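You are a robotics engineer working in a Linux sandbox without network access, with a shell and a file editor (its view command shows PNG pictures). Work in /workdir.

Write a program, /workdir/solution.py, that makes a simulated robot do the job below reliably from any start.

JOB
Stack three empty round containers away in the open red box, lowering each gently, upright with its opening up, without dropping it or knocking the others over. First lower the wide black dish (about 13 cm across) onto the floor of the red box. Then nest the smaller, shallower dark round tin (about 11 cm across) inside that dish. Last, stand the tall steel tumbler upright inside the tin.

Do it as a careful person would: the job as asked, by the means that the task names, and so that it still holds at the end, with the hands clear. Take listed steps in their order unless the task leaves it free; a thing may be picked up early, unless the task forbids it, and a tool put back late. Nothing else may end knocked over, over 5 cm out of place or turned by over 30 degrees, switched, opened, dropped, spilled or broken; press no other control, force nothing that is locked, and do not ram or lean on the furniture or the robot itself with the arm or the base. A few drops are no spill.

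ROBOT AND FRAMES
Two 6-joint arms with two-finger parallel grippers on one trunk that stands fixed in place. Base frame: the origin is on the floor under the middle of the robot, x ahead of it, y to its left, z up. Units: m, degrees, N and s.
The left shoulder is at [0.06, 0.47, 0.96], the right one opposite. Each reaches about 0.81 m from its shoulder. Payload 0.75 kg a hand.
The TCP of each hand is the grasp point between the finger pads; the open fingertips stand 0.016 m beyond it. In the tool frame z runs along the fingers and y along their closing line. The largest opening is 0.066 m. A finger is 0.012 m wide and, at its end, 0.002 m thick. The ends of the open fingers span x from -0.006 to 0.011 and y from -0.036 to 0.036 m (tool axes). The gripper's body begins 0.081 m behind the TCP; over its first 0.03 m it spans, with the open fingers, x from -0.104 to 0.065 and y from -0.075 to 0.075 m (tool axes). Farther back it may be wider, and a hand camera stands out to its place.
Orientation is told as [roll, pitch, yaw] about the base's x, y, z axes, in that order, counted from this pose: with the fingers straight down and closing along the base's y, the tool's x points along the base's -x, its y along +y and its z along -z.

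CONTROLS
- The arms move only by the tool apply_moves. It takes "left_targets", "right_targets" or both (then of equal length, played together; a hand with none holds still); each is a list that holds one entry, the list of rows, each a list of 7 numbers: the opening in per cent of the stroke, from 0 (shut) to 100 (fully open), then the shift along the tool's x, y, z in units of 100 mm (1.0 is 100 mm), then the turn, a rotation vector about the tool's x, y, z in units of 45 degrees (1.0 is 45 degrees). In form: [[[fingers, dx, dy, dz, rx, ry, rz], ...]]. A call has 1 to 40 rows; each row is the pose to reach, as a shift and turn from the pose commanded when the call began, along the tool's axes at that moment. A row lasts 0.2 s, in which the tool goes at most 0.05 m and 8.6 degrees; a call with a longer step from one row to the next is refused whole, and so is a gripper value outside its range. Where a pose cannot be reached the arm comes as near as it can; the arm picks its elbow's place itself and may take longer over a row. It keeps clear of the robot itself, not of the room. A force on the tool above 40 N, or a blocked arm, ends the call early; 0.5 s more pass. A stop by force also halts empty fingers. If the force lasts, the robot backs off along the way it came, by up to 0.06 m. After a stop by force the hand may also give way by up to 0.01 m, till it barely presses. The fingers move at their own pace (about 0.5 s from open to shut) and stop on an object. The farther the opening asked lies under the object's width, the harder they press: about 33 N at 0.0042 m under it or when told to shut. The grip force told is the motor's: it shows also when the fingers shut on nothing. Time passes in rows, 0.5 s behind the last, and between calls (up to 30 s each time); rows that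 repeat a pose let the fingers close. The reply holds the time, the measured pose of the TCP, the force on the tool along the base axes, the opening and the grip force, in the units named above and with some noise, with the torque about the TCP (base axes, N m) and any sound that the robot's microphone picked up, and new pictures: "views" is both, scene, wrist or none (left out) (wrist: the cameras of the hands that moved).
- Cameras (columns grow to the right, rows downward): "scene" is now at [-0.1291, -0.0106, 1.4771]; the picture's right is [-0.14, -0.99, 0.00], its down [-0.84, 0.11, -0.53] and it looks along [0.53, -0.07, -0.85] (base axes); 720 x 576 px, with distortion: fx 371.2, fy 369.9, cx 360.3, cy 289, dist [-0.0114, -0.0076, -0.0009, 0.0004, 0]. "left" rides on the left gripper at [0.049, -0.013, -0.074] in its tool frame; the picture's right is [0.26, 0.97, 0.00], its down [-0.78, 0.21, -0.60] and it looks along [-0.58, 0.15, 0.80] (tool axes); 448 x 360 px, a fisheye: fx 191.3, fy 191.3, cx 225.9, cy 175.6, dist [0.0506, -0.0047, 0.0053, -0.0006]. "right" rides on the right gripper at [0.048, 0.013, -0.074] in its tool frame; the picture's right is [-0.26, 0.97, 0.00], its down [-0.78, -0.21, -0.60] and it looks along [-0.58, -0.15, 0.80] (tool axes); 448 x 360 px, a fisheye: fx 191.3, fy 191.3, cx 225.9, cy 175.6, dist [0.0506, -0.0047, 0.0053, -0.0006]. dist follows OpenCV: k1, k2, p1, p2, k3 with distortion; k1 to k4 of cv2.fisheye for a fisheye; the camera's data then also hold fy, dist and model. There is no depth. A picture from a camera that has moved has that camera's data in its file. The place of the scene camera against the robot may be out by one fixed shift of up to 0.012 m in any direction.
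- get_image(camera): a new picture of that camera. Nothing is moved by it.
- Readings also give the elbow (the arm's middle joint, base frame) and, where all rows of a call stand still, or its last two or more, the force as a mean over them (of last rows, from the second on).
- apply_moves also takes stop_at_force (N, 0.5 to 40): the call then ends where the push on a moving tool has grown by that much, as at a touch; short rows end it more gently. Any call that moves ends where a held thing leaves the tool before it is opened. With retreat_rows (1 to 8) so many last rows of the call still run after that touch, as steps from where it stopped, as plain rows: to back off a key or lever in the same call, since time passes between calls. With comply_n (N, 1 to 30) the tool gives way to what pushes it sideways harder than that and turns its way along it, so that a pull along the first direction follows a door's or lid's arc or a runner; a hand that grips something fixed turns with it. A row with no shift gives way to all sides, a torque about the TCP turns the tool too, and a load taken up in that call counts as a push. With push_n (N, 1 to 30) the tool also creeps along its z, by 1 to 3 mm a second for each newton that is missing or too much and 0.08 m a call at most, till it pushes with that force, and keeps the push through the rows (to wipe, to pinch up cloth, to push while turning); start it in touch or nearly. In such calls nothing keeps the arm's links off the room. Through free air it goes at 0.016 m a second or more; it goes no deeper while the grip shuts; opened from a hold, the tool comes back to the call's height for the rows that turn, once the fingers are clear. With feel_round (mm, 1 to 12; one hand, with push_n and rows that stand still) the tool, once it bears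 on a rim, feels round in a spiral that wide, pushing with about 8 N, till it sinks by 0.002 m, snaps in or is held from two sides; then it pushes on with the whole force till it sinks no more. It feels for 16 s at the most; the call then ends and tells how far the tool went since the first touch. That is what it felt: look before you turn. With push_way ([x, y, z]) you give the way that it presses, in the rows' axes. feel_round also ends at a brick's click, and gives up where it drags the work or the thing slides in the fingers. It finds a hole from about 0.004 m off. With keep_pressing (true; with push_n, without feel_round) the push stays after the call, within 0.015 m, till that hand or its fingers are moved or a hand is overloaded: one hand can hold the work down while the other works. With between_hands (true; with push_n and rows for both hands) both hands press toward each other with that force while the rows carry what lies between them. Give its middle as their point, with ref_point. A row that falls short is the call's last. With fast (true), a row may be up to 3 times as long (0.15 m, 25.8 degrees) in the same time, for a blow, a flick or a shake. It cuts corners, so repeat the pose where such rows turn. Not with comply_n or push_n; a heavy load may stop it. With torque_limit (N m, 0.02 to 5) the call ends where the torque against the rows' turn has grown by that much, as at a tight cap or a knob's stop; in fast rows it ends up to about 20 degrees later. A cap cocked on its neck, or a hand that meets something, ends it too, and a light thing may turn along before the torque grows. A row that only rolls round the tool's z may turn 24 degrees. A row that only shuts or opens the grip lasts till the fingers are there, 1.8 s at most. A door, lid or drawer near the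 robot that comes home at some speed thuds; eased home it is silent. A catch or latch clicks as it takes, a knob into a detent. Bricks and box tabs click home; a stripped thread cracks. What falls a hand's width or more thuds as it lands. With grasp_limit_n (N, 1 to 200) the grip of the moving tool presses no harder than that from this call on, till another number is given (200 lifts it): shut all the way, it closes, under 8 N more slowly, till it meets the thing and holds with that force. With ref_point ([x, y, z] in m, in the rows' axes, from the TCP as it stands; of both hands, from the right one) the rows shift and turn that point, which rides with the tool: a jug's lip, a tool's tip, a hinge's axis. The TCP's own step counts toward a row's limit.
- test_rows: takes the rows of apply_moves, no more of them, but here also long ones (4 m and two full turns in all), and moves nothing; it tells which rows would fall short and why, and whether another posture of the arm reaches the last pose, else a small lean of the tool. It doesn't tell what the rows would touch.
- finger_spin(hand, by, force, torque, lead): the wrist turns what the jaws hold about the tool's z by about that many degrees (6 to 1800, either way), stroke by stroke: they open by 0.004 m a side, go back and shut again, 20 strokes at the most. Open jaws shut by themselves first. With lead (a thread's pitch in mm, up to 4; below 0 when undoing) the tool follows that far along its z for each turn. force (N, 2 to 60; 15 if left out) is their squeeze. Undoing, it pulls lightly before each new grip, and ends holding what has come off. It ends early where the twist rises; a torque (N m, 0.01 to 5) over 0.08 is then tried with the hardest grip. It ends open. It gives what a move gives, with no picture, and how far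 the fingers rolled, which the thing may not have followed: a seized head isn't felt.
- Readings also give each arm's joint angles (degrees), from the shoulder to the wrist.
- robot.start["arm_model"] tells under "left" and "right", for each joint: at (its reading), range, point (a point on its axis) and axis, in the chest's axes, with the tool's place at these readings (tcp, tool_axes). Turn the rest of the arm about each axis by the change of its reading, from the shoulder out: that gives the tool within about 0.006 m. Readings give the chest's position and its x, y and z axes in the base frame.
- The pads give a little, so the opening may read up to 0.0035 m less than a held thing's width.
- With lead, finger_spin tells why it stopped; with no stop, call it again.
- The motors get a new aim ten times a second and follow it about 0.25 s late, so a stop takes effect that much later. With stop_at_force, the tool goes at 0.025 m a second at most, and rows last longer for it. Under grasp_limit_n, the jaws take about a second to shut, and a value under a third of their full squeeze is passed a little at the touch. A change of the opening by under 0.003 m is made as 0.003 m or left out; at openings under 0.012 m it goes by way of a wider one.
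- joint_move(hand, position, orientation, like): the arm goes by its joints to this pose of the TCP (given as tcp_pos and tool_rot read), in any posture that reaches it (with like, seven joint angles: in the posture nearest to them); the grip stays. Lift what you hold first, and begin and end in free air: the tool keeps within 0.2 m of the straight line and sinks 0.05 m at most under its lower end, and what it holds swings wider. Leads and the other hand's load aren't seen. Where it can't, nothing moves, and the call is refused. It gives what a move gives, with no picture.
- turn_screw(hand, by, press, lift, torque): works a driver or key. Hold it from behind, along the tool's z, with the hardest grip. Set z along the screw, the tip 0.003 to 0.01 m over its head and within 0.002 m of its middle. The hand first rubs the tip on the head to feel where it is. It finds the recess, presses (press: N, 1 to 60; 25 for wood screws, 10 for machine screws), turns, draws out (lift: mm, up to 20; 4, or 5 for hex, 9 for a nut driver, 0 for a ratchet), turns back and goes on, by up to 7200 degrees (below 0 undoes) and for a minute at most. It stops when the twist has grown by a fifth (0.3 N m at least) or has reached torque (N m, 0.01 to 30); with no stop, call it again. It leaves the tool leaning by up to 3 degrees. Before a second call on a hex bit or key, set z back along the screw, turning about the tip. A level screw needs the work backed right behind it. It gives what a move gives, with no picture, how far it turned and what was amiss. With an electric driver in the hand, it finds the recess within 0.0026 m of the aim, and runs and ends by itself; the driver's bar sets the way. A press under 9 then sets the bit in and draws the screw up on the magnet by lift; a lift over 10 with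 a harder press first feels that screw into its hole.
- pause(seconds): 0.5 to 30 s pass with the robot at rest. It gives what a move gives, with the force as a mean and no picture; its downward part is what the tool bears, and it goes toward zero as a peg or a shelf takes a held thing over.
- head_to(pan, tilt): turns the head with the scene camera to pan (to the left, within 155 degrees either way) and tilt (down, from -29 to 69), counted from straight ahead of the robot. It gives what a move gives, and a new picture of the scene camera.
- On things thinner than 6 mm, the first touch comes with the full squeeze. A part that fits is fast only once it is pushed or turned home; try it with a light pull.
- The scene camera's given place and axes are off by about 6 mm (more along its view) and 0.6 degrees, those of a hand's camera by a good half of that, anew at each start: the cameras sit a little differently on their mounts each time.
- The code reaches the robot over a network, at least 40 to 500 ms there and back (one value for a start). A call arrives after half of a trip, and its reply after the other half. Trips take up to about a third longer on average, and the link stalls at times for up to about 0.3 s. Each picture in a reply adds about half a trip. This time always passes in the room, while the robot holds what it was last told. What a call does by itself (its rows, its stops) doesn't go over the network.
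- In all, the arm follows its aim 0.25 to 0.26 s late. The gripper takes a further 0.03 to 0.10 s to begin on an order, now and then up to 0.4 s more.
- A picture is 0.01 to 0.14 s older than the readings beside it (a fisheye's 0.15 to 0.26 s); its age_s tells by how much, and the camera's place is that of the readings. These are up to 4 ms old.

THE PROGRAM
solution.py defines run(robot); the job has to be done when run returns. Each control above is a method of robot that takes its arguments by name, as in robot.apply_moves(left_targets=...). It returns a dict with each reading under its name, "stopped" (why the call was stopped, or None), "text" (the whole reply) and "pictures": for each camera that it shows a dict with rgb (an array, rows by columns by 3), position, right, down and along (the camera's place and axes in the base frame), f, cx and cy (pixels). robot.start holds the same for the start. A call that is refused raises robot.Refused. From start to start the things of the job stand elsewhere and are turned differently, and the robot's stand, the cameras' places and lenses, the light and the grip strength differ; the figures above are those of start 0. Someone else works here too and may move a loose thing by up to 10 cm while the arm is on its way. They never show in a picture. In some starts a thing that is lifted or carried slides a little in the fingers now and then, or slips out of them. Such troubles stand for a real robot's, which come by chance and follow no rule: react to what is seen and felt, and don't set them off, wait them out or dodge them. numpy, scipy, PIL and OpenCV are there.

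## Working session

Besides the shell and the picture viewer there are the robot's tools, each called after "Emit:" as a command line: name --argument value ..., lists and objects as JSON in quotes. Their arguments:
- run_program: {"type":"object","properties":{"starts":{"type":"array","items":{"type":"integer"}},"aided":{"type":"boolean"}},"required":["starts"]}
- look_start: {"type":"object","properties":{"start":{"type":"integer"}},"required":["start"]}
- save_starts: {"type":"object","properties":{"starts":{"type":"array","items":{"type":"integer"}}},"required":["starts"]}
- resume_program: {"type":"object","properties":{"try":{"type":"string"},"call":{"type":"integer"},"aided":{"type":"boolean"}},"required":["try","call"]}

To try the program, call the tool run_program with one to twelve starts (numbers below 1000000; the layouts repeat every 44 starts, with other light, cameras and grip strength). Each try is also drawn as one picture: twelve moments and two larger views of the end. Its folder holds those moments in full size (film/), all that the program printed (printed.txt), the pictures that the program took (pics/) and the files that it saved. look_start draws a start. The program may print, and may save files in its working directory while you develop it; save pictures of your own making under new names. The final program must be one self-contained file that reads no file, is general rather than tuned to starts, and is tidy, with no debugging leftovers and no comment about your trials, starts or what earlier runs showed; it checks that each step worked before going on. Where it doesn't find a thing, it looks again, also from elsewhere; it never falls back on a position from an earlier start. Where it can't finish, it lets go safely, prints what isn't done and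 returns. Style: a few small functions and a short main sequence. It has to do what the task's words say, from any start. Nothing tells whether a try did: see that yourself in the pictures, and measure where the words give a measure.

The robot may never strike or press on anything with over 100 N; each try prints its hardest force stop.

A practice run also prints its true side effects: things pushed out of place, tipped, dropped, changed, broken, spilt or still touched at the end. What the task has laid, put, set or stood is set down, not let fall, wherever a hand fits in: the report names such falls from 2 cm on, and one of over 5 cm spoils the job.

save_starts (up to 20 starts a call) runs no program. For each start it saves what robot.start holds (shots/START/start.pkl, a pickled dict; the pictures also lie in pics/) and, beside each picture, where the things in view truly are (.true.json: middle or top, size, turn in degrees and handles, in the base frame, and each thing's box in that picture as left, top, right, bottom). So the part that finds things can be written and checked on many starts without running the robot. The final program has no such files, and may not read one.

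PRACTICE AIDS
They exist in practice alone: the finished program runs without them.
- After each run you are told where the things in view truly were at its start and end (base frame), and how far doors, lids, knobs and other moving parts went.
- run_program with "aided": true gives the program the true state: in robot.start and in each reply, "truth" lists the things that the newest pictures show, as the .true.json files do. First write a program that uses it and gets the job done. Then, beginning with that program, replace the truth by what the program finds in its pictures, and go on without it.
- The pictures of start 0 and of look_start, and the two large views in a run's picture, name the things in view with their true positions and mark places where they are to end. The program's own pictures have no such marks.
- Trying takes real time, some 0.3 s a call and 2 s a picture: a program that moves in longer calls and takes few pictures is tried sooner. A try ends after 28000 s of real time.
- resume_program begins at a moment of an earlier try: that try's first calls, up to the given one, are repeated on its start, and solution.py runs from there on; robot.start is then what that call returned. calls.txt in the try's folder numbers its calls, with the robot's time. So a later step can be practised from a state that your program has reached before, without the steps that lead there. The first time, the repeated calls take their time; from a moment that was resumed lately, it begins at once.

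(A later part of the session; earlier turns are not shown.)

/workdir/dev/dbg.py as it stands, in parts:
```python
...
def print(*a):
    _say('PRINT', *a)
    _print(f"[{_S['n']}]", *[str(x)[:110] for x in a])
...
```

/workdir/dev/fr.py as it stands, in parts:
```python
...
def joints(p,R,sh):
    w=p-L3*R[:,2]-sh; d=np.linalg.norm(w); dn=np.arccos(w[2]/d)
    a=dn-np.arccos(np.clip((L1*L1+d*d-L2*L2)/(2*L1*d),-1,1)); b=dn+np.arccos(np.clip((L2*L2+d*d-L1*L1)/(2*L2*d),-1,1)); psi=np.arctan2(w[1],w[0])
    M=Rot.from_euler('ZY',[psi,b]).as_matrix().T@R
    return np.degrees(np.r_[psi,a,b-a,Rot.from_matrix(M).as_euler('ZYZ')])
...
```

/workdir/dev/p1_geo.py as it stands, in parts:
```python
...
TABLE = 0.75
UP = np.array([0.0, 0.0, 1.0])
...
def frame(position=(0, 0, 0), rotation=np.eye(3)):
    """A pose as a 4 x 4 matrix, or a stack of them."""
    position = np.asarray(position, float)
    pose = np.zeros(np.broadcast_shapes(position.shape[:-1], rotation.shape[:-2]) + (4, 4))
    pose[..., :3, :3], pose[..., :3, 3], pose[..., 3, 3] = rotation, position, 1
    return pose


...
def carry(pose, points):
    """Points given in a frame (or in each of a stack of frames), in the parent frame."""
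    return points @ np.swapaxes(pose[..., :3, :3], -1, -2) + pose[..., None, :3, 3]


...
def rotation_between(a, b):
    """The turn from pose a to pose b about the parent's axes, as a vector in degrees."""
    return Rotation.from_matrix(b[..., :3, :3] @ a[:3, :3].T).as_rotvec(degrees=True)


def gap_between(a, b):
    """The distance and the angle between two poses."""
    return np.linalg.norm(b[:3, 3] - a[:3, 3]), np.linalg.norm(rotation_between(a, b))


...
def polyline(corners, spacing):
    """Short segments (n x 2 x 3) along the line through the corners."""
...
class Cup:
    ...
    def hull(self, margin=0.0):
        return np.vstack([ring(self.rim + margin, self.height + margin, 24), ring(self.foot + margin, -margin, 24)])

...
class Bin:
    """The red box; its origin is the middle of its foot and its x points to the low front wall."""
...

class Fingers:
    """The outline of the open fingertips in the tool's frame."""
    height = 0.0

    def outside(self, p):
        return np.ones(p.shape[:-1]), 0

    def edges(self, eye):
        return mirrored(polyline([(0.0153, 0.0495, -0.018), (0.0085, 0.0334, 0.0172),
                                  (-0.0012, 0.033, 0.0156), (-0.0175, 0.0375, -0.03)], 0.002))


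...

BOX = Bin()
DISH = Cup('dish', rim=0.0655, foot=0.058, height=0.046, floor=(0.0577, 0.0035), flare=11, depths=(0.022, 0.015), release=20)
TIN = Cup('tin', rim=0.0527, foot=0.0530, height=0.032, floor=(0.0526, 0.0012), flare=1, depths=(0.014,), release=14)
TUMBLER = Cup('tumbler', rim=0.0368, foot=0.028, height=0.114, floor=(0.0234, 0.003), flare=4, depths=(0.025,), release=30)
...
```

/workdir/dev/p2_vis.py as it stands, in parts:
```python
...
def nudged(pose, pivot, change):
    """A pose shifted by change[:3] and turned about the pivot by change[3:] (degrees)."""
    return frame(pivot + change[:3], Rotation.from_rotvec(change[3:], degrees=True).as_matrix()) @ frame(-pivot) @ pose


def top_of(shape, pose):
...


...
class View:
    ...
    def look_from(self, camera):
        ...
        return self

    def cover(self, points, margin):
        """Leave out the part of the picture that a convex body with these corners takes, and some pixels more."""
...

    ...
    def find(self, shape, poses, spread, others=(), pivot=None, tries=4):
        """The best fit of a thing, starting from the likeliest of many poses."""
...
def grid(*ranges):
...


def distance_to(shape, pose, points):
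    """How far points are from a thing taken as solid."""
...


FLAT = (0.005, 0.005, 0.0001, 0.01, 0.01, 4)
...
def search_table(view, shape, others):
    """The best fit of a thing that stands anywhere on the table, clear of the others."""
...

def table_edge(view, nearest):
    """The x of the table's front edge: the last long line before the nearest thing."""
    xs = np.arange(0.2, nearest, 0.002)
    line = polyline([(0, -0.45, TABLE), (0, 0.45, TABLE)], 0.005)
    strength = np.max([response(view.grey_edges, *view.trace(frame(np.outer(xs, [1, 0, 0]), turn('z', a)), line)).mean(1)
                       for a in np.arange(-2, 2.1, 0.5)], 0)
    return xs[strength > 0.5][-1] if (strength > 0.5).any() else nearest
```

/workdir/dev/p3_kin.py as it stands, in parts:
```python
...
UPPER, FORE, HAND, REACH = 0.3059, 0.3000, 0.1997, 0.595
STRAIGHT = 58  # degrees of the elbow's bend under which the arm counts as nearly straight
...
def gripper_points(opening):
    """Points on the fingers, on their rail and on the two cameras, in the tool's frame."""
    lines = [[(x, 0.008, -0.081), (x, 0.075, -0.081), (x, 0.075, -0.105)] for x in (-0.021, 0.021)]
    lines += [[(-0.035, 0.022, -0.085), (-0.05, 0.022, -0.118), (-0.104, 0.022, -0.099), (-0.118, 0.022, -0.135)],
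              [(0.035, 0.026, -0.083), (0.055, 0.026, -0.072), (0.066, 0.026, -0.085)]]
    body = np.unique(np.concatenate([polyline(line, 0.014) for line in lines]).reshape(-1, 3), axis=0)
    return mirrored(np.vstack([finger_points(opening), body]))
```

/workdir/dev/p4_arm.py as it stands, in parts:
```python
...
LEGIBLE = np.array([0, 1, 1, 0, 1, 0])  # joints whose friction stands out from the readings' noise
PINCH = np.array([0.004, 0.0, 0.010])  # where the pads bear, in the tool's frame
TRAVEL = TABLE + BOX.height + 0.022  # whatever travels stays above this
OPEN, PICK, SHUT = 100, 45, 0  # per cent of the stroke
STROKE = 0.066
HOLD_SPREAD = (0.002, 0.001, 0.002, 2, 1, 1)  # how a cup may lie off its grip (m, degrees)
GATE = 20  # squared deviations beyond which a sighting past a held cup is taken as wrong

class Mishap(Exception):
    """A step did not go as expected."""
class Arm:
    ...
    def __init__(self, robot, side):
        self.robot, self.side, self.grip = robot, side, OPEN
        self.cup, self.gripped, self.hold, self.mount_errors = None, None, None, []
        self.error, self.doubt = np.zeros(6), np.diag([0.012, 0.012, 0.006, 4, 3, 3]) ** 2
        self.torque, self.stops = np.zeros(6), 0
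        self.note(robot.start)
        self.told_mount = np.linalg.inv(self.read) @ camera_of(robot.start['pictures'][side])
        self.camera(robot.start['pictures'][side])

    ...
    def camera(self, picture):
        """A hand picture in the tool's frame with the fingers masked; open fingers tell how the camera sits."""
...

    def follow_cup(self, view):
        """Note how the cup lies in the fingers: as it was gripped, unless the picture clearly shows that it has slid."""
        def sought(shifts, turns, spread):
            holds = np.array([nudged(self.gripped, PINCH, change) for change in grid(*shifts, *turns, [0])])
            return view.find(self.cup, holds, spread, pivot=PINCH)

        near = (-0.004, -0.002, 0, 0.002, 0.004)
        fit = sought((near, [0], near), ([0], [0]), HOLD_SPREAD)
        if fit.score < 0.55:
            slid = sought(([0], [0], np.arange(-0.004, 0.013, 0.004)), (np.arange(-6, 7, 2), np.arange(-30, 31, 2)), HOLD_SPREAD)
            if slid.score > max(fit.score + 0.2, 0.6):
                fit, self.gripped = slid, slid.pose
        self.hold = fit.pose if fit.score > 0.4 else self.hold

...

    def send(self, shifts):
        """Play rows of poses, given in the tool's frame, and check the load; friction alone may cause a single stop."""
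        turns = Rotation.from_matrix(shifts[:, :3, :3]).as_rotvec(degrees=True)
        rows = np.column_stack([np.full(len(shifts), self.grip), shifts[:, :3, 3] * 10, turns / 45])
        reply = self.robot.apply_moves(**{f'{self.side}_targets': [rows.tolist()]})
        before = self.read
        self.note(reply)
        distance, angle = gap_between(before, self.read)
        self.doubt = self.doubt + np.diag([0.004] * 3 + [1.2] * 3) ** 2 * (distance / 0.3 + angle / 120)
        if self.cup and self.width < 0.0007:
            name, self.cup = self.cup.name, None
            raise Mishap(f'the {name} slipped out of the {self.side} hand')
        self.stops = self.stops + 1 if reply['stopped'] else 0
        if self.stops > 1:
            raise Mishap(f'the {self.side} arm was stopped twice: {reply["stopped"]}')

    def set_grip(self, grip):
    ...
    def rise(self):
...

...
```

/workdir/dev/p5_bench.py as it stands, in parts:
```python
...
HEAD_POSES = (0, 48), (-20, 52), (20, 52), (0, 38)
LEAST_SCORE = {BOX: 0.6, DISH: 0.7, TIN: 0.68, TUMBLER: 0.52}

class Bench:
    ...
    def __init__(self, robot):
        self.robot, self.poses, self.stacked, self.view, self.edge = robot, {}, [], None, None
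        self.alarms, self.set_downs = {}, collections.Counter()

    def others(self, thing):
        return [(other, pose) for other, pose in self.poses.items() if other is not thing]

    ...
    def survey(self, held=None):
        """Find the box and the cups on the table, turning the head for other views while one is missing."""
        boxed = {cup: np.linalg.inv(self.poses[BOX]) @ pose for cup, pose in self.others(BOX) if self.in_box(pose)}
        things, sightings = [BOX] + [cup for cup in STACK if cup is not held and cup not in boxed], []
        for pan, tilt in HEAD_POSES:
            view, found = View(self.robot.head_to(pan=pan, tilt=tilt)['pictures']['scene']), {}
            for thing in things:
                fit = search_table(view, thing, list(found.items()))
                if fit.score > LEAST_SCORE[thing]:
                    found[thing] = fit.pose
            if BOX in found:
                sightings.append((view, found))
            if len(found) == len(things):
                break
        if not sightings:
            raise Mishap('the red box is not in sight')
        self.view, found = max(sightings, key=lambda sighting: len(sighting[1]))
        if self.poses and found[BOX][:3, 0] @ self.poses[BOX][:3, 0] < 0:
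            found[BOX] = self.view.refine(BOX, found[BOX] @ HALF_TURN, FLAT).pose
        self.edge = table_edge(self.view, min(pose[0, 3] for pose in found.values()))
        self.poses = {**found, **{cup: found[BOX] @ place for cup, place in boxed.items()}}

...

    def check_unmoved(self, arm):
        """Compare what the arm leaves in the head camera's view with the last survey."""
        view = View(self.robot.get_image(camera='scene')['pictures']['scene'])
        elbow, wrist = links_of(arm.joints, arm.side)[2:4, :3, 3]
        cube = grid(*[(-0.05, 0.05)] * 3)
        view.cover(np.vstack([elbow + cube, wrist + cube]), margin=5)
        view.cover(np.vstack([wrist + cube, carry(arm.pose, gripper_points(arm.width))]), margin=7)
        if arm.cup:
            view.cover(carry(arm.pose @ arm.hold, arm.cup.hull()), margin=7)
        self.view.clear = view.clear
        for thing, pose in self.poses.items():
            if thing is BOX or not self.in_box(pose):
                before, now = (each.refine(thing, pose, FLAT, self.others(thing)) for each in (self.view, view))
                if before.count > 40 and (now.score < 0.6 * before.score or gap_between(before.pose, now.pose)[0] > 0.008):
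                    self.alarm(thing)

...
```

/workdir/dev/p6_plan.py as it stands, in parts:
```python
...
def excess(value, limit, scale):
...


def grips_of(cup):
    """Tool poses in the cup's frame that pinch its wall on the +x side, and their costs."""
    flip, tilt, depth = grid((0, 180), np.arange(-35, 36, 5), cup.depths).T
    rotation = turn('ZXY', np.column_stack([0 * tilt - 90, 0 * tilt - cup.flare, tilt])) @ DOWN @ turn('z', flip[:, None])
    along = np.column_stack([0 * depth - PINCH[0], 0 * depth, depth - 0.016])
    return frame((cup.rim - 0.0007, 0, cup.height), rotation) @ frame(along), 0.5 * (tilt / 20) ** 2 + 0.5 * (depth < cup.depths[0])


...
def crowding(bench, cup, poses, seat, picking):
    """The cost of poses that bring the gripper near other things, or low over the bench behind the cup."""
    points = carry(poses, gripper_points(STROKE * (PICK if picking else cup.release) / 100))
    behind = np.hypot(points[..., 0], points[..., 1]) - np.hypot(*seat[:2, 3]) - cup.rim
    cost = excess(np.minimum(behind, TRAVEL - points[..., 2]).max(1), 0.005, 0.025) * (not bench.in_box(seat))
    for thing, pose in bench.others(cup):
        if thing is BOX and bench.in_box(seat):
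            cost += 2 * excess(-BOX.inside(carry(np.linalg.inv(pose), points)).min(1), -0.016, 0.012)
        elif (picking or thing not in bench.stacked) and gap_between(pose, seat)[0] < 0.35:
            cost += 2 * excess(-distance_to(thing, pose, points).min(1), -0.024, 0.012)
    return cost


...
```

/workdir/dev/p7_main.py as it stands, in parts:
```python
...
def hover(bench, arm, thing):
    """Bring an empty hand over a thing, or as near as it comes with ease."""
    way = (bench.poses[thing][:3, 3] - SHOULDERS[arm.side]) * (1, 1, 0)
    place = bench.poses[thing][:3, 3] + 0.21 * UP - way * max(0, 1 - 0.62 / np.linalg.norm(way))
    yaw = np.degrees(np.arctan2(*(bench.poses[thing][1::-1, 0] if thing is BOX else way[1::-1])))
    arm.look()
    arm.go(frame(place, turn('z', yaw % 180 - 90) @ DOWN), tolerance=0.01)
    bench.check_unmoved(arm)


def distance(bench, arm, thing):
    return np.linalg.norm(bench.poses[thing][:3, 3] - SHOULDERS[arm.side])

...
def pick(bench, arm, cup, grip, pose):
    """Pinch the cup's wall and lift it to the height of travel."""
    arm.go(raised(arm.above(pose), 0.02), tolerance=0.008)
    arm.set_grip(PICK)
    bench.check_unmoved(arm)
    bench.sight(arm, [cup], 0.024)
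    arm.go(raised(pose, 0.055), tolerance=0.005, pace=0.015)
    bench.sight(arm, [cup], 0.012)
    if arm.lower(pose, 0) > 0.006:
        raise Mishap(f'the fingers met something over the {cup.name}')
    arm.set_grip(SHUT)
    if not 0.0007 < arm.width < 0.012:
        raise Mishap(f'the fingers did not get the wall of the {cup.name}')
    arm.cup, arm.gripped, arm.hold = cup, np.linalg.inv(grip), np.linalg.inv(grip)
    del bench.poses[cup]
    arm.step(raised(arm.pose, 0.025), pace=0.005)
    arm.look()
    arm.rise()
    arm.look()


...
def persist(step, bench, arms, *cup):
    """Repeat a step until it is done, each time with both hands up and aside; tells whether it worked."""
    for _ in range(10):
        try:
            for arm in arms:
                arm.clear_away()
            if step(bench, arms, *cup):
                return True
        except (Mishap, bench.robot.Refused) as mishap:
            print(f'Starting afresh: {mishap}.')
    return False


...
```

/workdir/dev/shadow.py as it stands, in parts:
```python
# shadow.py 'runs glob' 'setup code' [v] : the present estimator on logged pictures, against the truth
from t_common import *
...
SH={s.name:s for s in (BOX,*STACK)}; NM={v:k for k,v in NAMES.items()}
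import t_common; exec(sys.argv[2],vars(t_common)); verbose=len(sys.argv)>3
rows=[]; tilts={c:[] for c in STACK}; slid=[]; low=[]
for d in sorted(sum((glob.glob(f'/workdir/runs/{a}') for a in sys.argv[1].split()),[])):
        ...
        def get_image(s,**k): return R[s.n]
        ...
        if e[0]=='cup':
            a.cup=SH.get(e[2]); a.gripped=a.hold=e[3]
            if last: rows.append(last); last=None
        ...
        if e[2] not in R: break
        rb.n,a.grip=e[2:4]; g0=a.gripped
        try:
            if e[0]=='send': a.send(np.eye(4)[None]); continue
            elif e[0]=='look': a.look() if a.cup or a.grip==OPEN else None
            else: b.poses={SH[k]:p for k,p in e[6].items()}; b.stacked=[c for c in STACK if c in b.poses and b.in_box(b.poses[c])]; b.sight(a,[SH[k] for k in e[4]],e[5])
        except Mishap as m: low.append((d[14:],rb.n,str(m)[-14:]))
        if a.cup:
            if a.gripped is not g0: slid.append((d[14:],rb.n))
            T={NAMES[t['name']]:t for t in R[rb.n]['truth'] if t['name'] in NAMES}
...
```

```bash
cd /workdir/dev; mkdir -p bak016 && cp p[1-7]_*.py dbg.py bak016/ && python - <<'E'
def sub(f,*pairs):
    s=open(f).read()
    for a,b in pairs:
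        assert s.count(a)==1,(f,a,s.count(a))
        s=s.replace(a,b)
    open(f,'w').write(s)
sub('p1_geo.py',('''class Fingers:''','''class Board:
    """The board that is fixed upright on the bench's left; its origin is the foot of its near right corner."""
    name, thickness, width, height = 'board', 0.058, 0.37, 0.267

    def outside(self, p):
        x, y = p[..., 0], p[..., 1]
        return np.max([-x, x - self.thickness, -y, y - self.width], 0), self.height

    def edges(self, eye):
        a, b, h = self.thickness, self.width, self.height
        return polyline([(0, b, 0), (0, 0, 0), (a, 0, 0), (a, 0, h), (0, 0, h), (0, b, h), (a, b, h), (a, 0, h)], 0.007)


class Fingers:'''),("BOX = Bin()\n","BOX, BOARD = Bin(), Board()\n"))
sub('p2_vis.py',('''def table_edge(''','''def search_board(view):
    return view.find(BOARD, frame(grid(np.arange(0.4, 0.72, 0.004), np.arange(0.35, 0.9, 0.004), [TABLE])), FLAT)


def table_edge('''))
sub('p3_kin.py',('''(0.066, 0.026, -0.085)]]
''','''(0.066, 0.026, -0.085)]]
    lines += [[(x, 0.035, -0.15), (x, 0.035, -HAND)] for x in (-0.035, 0.035)]
'''),("Points on the fingers, on their rail and on the two cameras, in","Points on the fingers, their rail, the two cameras and the wrist, in"))
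sub('p4_arm.py',('''        self.stops = self.stops + 1 if reply['stopped'] else 0
        if self.stops > 1:
            raise Mishap(f'the {self.side} arm was stopped twice: {reply["stopped"]}')
''','''        self.stops = self.stops + 1 if reply['stopped'] else 0
        if self.stops > (self.joints[2] < STRAIGHT):
            raise Mishap(f'the {self.side} arm was stopped: {reply["stopped"]}')
'''),("and check the load; friction alone may cause a single stop.","and check the load; friction alone may stop a straight arm once."),
("self.cup, self.gripped, self.hold, self.mount_errors = None, None, None, []","self.cup, self.hold, self.mount_errors = None, None, []"))
s=open('p4_arm.py').read(); a=s.index("    def follow_cup("); b=s.index("    def send(")
s=s[:a]+'''    def follow_cup(self, view, play):
        """Note how the cup lies in the fingers: as before within some play, unless the picture clearly shows it slid."""
        def sought(shifts, turns, tilt, tries):
            holds = np.array([nudged(self.hold, PINCH, change) for change in grid(*shifts, *turns, [0])])
            return view.find(self.cup, holds, (0.002, 0.001, 0.002, 2 * tilt, tilt, tilt), pivot=PINCH, tries=tries)

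        near = np.arange(-play, play + 0.001, 0.002)
        kept = sought((near, [0], near), ([0], [0]), tilt=1 if play else 0.25, tries=1)
        slid = sought(((-0.004, 0, 0.004), [0], np.arange(-0.004, 0.013, 0.004)), (np.arange(-6, 7, 3), np.arange(-30, 31, 2)), tilt=1, tries=4)
        fit = slid if slid.score > max(kept.score + 0.25, 0.6) else kept
        self.hold = fit.pose if fit.score > 0.4 else self.hold

    def plumb(self, view):
        """Note how a tall cup leans in the fingers, which only a picture from the side shows well."""
        pose = self.pose @ self.hold
        top, leans = top_of(self.cup, pose), np.arange(-16, 17, 2)
        poses = np.array([nudged(pose, top, change) for change in grid([0], [0], [0], leans, leans, [0])])
        fit = view.find(self.cup, poses, (0.003, 0.003, 0.003, 4, 4, 1), pivot=top)
        if fit.score > 0.65:
            self.hold = np.linalg.inv(self.pose) @ frame(top - top_of(self.cup, fit.pose)) @ fit.pose

    def look(self, play=0.0):
        """A new hand picture in the bench's frame, with the fingers and what they hold left out."""
        view = self.camera(self.robot.get_image(camera=self.side)['pictures'][self.side])
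        if self.cup:
            self.follow_cup(view, play)
            view.cover(carry(self.hold, self.cup.hull()), margin=5)
        return view.look_from(self.pose @ self.mount)

'''+s[b:]
s=s.replace("HOLD_SPREAD = (0.002, 0.001, 0.002, 2, 1, 1)  # how a cup may lie off its grip (m, degrees)\n","")
open('p4_arm.py','w').write(s)
sub('p5_bench.py',("TUMBLER: 0.52}","TUMBLER: 0.52, BOARD: 0.55}"),
("""        self.robot, self.poses, self.stacked, self.view, self.edge = robot, {}, [], None, None
        self.alarms, self.set_downs = {}, collections.Counter()
""","""        self.robot, self.poses, self.fixed, self.stacked, self.view, self.edge = robot, {}, {}, [], None, np.inf
        self.alarms, self.mishaps, self.set_downs = {}, [], collections.Counter()
"""),("for other, pose in self.poses.items() if other is not thing]","for other, pose in {**self.poses, **self.fixed}.items() if other is not thing]"),
("""            for thing in things:
                fit = search_table(""","""            if not self.fixed and (fit := search_board(view)).score > LEAST_SCORE[BOARD]:
                self.fixed[BOARD] = fit.pose
            for thing in things:
                fit = search_table("""),
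("self.edge = table_edge(self.view, min(pose[0, 3] for pose in found.values()))","self.edge = min(self.edge, table_edge(self.view, min(pose[0, 3] for pose in found.values())))"),
('''    def check_unmoved(self, arm):
        """Compare what the arm leaves in the head camera's view with the last survey."""
''','''    def look_past(self, arm):
        """A new head picture with the arm left out."""
'''),('''margin=7)
        if arm.cup:
''','''margin=7)
        return view

    def check_unmoved(self, arm):
        """Compare what the arm leaves in the head camera's view with the last survey."""
        view = self.look_past(arm)
        if arm.cup:
'''))
sub('p6_plan.py',("""    return frame((cup.rim - 0.0007, 0, cup.height), rotation) @ frame(along), 0.5""",
"""    rim = np.column_stack([0 * depth + cup.rim - 0.0007, -0.6 * depth * rotation[:, 1, 2], 0 * depth + cup.height])
    return frame(rim, rotation) @ frame(along), 0.5"""),
("pinch its wall on the +x side, and","pinch its wall squarely on the +x side, and"),
("""            cost += 2 * excess(-distance_to(thing, pose, points).min(1), -0.024, 0.012)
""","""            room = 0.05 if thing is BOARD else 0.024
            cost += 2 * excess(-distance_to(thing, pose, points).min(1), -room, room / 2)
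    for pose in bench.mishaps:
        offsets = np.column_stack([(poses - pose)[:, :2, 3] / 0.04, rotation_between(pose, poses) / 30])
        cost += 3 * np.exp(-(offsets ** 2).sum(1))
"""),("near other things, or low over the bench behind the cup.","near other things, low over the bench behind the cup, or back to a mishap."))
sub('p4_arm.py',("PINCH = np.array([0.004, 0.0, 0.010])","PINCH = np.array([0.0025, 0.0, 0.010])"))
sub('p7_main.py',("arm.cup, arm.gripped, arm.hold = cup, np.linalg.inv(grip), np.linalg.inv(grip)","arm.cup, arm.hold = cup, np.linalg.inv(grip)"),
("""pace=0.005)
    arm.look()
    arm.rise()
    arm.look()
""","""pace=0.005)
    arm.look(play=0.008)
    arm.rise()
    arm.look()
"""),("""    bench.check_unmoved(arm)
    for height in (0.115, 0.065):
""","""    bench.check_unmoved(arm)
    if cup is TUMBLER:
        arm.plumb(bench.look_past(arm))
    for height in (0.115, 0.065):
"""),("+ 0.21 * UP","+ 0.22 * UP"),
("""    for _ in range(10):
        try:""","""    bench.mishaps = []
    for _ in range(10):
        try:"""),("""            print(f'Starting afresh: {mishap}.')
""","""            print(f'Starting afresh: {mishap}.')
            bench.mishaps += [arm.pose for arm in arms]
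"""))
sub('shadow.py',("a.cup=SH.get(e[2]); a.gripped=a.hold=e[3]","a.cup=SH.get(e[2]); a.hold=e[3]; fresh=True"),("; g0=a.gripped","; g0=a.hold"),
("            elif e[0]=='look': a.look() if a.cup or a.grip==OPEN else None\n","""            elif e[0]=='look': a.look(play=.008*fresh) if a.cup or a.grip==OPEN else None; fresh=fresh and not a.cup
            elif e[0]=='watch':
                if a.cup is TUMBLER and PLUMB: a.plumb(b.look_past(a)); g0=a.hold
                continue
"""),("if a.gripped is not g0: slid.append((d[14:],rb.n))","if gap_between(a.hold,g0)[1]>3: slid.append((d[14:],rb.n))"),("rows=[];","PLUMB='noplumb' not in sys.argv[2]; fresh=False; rows=[];"))
E
python --version; cat /tmp/e1.txt | tail -3; (OMP_NUM_THREADS=1 python shadow.py '014* 015* 016*' '#noplumb' v > /tmp/s1.txt 2>&1 &); OMP_NUM_THREADS=1 timeout 570 python shadow.py '014* 015* 016*' '' v > /tmp/s2.txt 2>&1; sleep 3; head -5 /tmp/s1.txt /tmp/s2.txt; paste <(grep tumbler /tmp/s1.txt) <(grep tumbler /tmp/s2.txt | cut -d[ -f2) | tail -n +2
```

```text
Python 3.13.15
/workdir/runs/015_start21 120 120
/workdir/runs/015_start22 231 231
/workdir/runs/015_start23 159 157
==> /tmp/s1.txt <==
#noplumb
 dish    19 rms [2.4 1.9 2.9] mean [ 0.6 -0.4 -0.3] max [5.  3.4 7.6] tilt rms 2.1 max 4.6
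 tin     19 rms [1.9 3.5 1.5] mean [ 0.1  0.2 -0.7] max [ 4.2 13.1  3.1] tilt rms 1.0 max 2.1
 tumbler 18 rms [3.6 2.7 3. ] mean [0.5 0.1 1.1] max [6.5 5.9 6.2] tilt rms 2.6 max 10.0
 slid [('016_start30', 76), ('016_start36', 162)] low [('014_start2', 26, 't see the dish'), ('015_start22', 24, 't see the dish'), ('016_start36', 214, 'e measured one'), ('016_start37', 165, 'e measured one'), ('016_start37', 167, 'e measured one'), ('016_start37', 169, 'e measured one'), ('016_start37', 174, 'e measured one'), ('016_start37', 175, 'e measured one'), ('016_start37', 178, 'e measured one'), ('016_start37', 179, 'e measured one'), ('016_start37', 182, 'e measured one'), ('016_start37', 183, 'e measured one'), ('016_start37', 186, 'e measured one'), ('016_start37', 187, 'e measured one'), ('016_start37', 190, 'e measured one'), ('016_start37', 191, 'e measured one'), ('016_start37', 194, 'e measured one'), ('016_start37', 195, 'e measured one'), ('016_start37', 198, 'e measured one'), ('016_start37', 199, 'e measured one'), ('016_start37', 202, 'e measured one'), ('016_start37', 203, 'e measured one'), ('016_start37', 206, 'e measured one'), ('016_start37', 208, 'e measured one'), ('016_start37', 210, 'e measured one'), ('016_start37', 215, 'e measured one'), ('016_start37', 216, 'e measured one'), ('016_start7', 23, 't see the dish')]

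==> /tmp/s2.txt <==

 dish    19 rms [2.4 1.9 2.9] mean [ 0.6 -0.4 -0.3] max [5.  3.4 7.6] tilt rms 2.1 max 4.6
 tin     19 rms [1.9 3.5 1.5] mean [ 0.1  0.2 -0.7] max [ 4.2 13.1  3.1] tilt rms 1.0 max 2.1
 tumbler 18 rms [3.3 1.9 2.9] mean [0.5 0.  1.7] max [6.6 4.4 6.3] tilt rms 1.8 max 10.0
 slid [('014_start5', 223), ('015_start22', 207), ('016_start30', 76), ('016_start36', 162)] low [('014_start2', 26, 't see the dish'), ('015_start22', 24, 't see the dish'), ('016_start36', 214, 'e measured one'), ('016_start37', 165, 'e measured one'), ('016_start37', 167, 'e measured one'), ('016_start37', 169, 'e measured one'), ('016_start37', 174, 'e measured one'), ('016_start37', 175, 'e measured one'), ('016_start37', 178, 'e measured one'), ('016_start37', 179, 'e measured one'), ('016_start37', 182, 'e measured one'), ('016_start37', 183, 'e measured one'), ('016_start37', 186, 'e measured one'), ('016_start37', 187, 'e measured one'), ('016_start37', 190, 'e measured one'), ('016_start37', 191, 'e measured one'), ('016_start37', 194, 'e measured one'), ('016_start37', 195, 'e measured one'), ('016_start37', 198, 'e measured one'), ('016_start37', 199, 'e measured one'), ('016_start37', 202, 'e measured one'), ('016_start37', 203, 'e measured one'), ('016_start37', 206, 'e measured one'), ('016_start37', 208, 'e measured one'), ('016_start37', 210, 'e measured one'), ('016_start37', 215, 'e measured one'), ('016_start37', 216, 'e measured one'), ('016_start7', 23, 't see the dish')]
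014_start12 151 tumbler [-2.8  2.3  3.   2.9  2. ]	-2.7  2.9  2.4  3.9  2. ]
014_start19 169 tumbler [1.8 0.7 1.9 1.3 1. ]	1.7 1.  1.7 1.5 1. ]
014_start2 238 tumbler [1.3 1.5 1.1 0.7 0. ]	1.1 1.6 1.7 0.8 0. ]
014_start5 231 tumbler [-3.  -0.9  3.8  0.8  1. ]	-3.5 -0.8  4.5  0.7  1. ]
014_start6 189 tumbler [ 1.2 -4.4  1.4  1.4  0. ]	 1.3 -4.4  1.4  1.4  0. ]
014_start9 255 tumbler [2.5 2.6 3.4 0.2 1. ]	2.2 2.3 2.9 0.9 1. ]
015_start10 140 tumbler [6.5 0.8 1.1 1.6 2. ]	 5.5 -1.6  1.3  5.3  2. ]
015_start22 214 tumbler [-1.7 -2.6 -1.3  0.4  2. ]	-1.6 -2.6 -1.3  0.   2. ]
015_start23 140 tumbler [-3.1 -0.5  4.   2.2  1. ]	-6.6  2.   6.3  2.5  1. ]
015_start28 134 tumbler [ 0.7 -2.2  2.1  1.6  2. ]	0.3 0.1 1.9 2.9 2. ]
015_start35 137 tumbler [ 3.9 -1.4  4.2  1.4  2. ]	 3.5 -1.6  3.9  1.8  2. ]
016_start21 186 tumbler [-4.4 -0.8  3.7  0.9  0. ]	-4.  -1.   2.9  0.6  0. ]
016_start25 236 tumbler [-5.3 -5.9  0.4  1.6 10. ]	 3.1 -1.8  4.7  9.6 10. ]
016_start30 137 tumbler [-3.9  0.4  2.   5.3  3. ]	-1.5 -0.8  1.   6.   3. ]
016_start34 138 tumbler [ 4.   3.2 -4.5  1.3  3. ]	 4.  -0.  -3.1  4.2  3. ]
016_start36 237 tumbler [ 5.5  4.4 -6.2  0.8  5. ]	-0.   2.1 -1.8  3.7  5. ]
016_start4 161 tumbler [ 5.3  3.6 -0.2  1.   1. ]	5.1 2.3 0.2 1.9 1. ]
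016_start7 189 tumbler [ 1.3  0.7 -0.9  0.6  1. ]	1.7 0.5 0.2 1.  1. ]
```

```bash
cd /workdir/dev; ls -la; wc -l p*.py dbg.py; cat build.sh
```

```text
total 392
drwxr-xr-x 3 agent agent  4096 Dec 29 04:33 .
drwxr-xr-x 8 agent agent  4096 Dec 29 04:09 ..
-rw-r--r-- 1 agent agent  1027 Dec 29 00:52 a1.py
-rw-r--r-- 1 agent agent   941 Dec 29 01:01 a2.py
-rw-r--r-- 1 agent agent   581 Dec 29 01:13 a3.py
drwxr-xr-x 2 agent agent  4096 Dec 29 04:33 bak016
-rw-r--r-- 1 agent agent  1981 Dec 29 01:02 boxcal.py
-rwxr-xr-x 1 agent agent   194 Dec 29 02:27 build.sh
-rw-r--r-- 1 agent agent   484 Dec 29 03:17 calls.py
-rw-r--r-- 1 agent agent   950 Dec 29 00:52 cam.py
-rw-r--r-- 1 agent agent  6390 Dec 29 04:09 dbg.py
-rw-r--r-- 1 agent agent  1797 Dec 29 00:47 e1.py
-rw-r--r-- 1 agent agent  1162 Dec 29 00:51 e2.py
-rw-r--r-- 1 agent agent  2201 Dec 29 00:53 e3.py
-rw-r--r-- 1 agent agent  1841 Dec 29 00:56 e4.py
-rw-r--r-- 1 agent agent  2396 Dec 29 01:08 e5.py
-rw-r--r-- 1 agent agent  1042 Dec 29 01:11 e6.py
-rw-r--r-- 1 agent agent  1217 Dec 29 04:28 events.py
-rw-r--r-- 1 agent agent  2397 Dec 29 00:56 exp_lib.py
-rw-r--r-- 1 agent agent 49016 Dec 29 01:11 fr.npy
-rw-r--r-- 1 agent agent  2049 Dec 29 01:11 fr.py
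-rw-r--r-- 1 agent agent  1001 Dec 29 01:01 kin.py
-rw-r--r-- 1 agent agent  1541 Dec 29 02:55 mock.py
-rw-r--r-- 1 agent agent  1167 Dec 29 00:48 mont.py
-rw-r--r-- 1 agent agent  5678 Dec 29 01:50 mount.pkl
-rw-r--r-- 1 agent agent  6469 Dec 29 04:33 p1_geo.py
-rw-r--r-- 1 agent agent  9721 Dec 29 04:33 p2_vis.py
-rw-r--r-- 1 agent agent  5443 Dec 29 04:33 p3_kin.py
-rw-r--r-- 1 agent agent 10853 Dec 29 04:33 p4_arm.py
-rw-r--r-- 1 agent agent  6726 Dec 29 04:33 p5_bench.py
-rw-r--r-- 1 agent agent  7211 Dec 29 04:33 p6_plan.py
-rw-r--r-- 1 agent agent  6570 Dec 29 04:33 p7_main.py
-rw-r--r-- 1 agent agent  3237 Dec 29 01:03 plan0.py
-rw-r--r-- 1 agent agent  5235 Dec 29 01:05 plan1.py
-rw-r--r-- 1 agent agent   874 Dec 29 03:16 replay.py
-rw-r--r-- 1 agent agent  2758 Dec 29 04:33 shadow.py
-rw-r--r-- 1 agent agent  1153 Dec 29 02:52 show.py
-rw-r--r-- 1 agent agent   437 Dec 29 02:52 steps.py
-rw-r--r-- 1 agent agent  1599 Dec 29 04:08 summ.py
-rw-r--r-- 1 agent agent   735 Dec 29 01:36 t1.py
-rw-r--r-- 1 agent agent  3050 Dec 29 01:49 t10.py
-rw-r--r-- 1 agent agent  2454 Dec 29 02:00 t11.py
-rw-r--r-- 1 agent agent  1560 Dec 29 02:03 t12.py
-rw-r--r-- 1 agent agent  1166 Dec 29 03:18 t13.py
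-rw-r--r-- 1 agent agent   887 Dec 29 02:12 t14.py
-rw-r--r-- 1 agent agent   806 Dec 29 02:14 t15.py
-rw-r--r-- 1 agent agent   509 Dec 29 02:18 t16.py
-rw-r--r-- 1 agent agent  1460 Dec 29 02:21 t17.py
-rw-r--r-- 1 agent agent   493 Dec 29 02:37 t18.py
-rw-r--r-- 1 agent agent   753 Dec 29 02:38 t19.py
-rw-r--r-- 1 agent agent  2265 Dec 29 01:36 t2.py
-rw-r--r-- 1 agent agent  1254 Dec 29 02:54 t20.py
-rw-r--r-- 1 agent agent   727 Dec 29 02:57 t21.py
-rw-r--r-- 1 agent agent   620 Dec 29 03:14 t22.py
-rw-r--r-- 1 agent agent   639 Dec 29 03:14 t23.py
-rw-r--r-- 1 agent agent   303 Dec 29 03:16 t24.py
-rw-r--r-- 1 agent agent  1037 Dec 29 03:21 t25.py
-rw-r--r-- 1 agent agent  1410 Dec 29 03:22 t26.py
-rw-r--r-- 1 agent agent   670 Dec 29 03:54 t27.py
-rw-r--r-- 1 agent agent   892 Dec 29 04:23 t28.py
-rw-r--r-- 1 agent agent   472 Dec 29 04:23 t29.py
-rw-r--r-- 1 agent agent  1890 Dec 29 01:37 t3.py
-rw-r--r-- 1 agent agent  1571 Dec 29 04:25 t30.py
-rw-r--r-- 1 agent agent  1123 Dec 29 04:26 t31.py
-rw-r--r-- 1 agent agent   484 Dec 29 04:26 t32.py
-rw-r--r-- 1 agent agent   806 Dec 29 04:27 t33.py
-rw-r--r-- 1 agent agent  2731 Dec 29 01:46 t4.py
-rw-r--r-- 1 agent agent   891 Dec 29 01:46 t5.py
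-rw-r--r-- 1 agent agent  1065 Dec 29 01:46 t6.py
-rw-r--r-- 1 agent agent   733 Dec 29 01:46 t7.py
-rw-r--r-- 1 agent agent  2811 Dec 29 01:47 t8.py
-rw-r--r-- 1 agent agent   833 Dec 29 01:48 t9.py
-rw-r--r-- 1 agent agent  1270 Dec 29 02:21 t_common.py
-rw-r--r-- 1 agent agent   399 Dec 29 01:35 v0.py
-rw-r--r-- 1 agent agent   477 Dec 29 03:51 v1.py
  149 p1_geo.py
  192 p2_vis.py
  103 p3_kin.py
  198 p4_arm.py
  123 p5_bench.py
  140 p6_plan.py
  163 p7_main.py
   49 plan0.py
   74 plan1.py
   77 dbg.py
 1268 total
#!/bin/bash
cd /workdir/dev; cat p[1-7]_*.py > ../solution.py
[ "$1" = final ] || cat dbg.py >> ../solution.py
python -m py_compile ../solution.py && wc -l ../solution.py; rm -rf ../__pycache__
```

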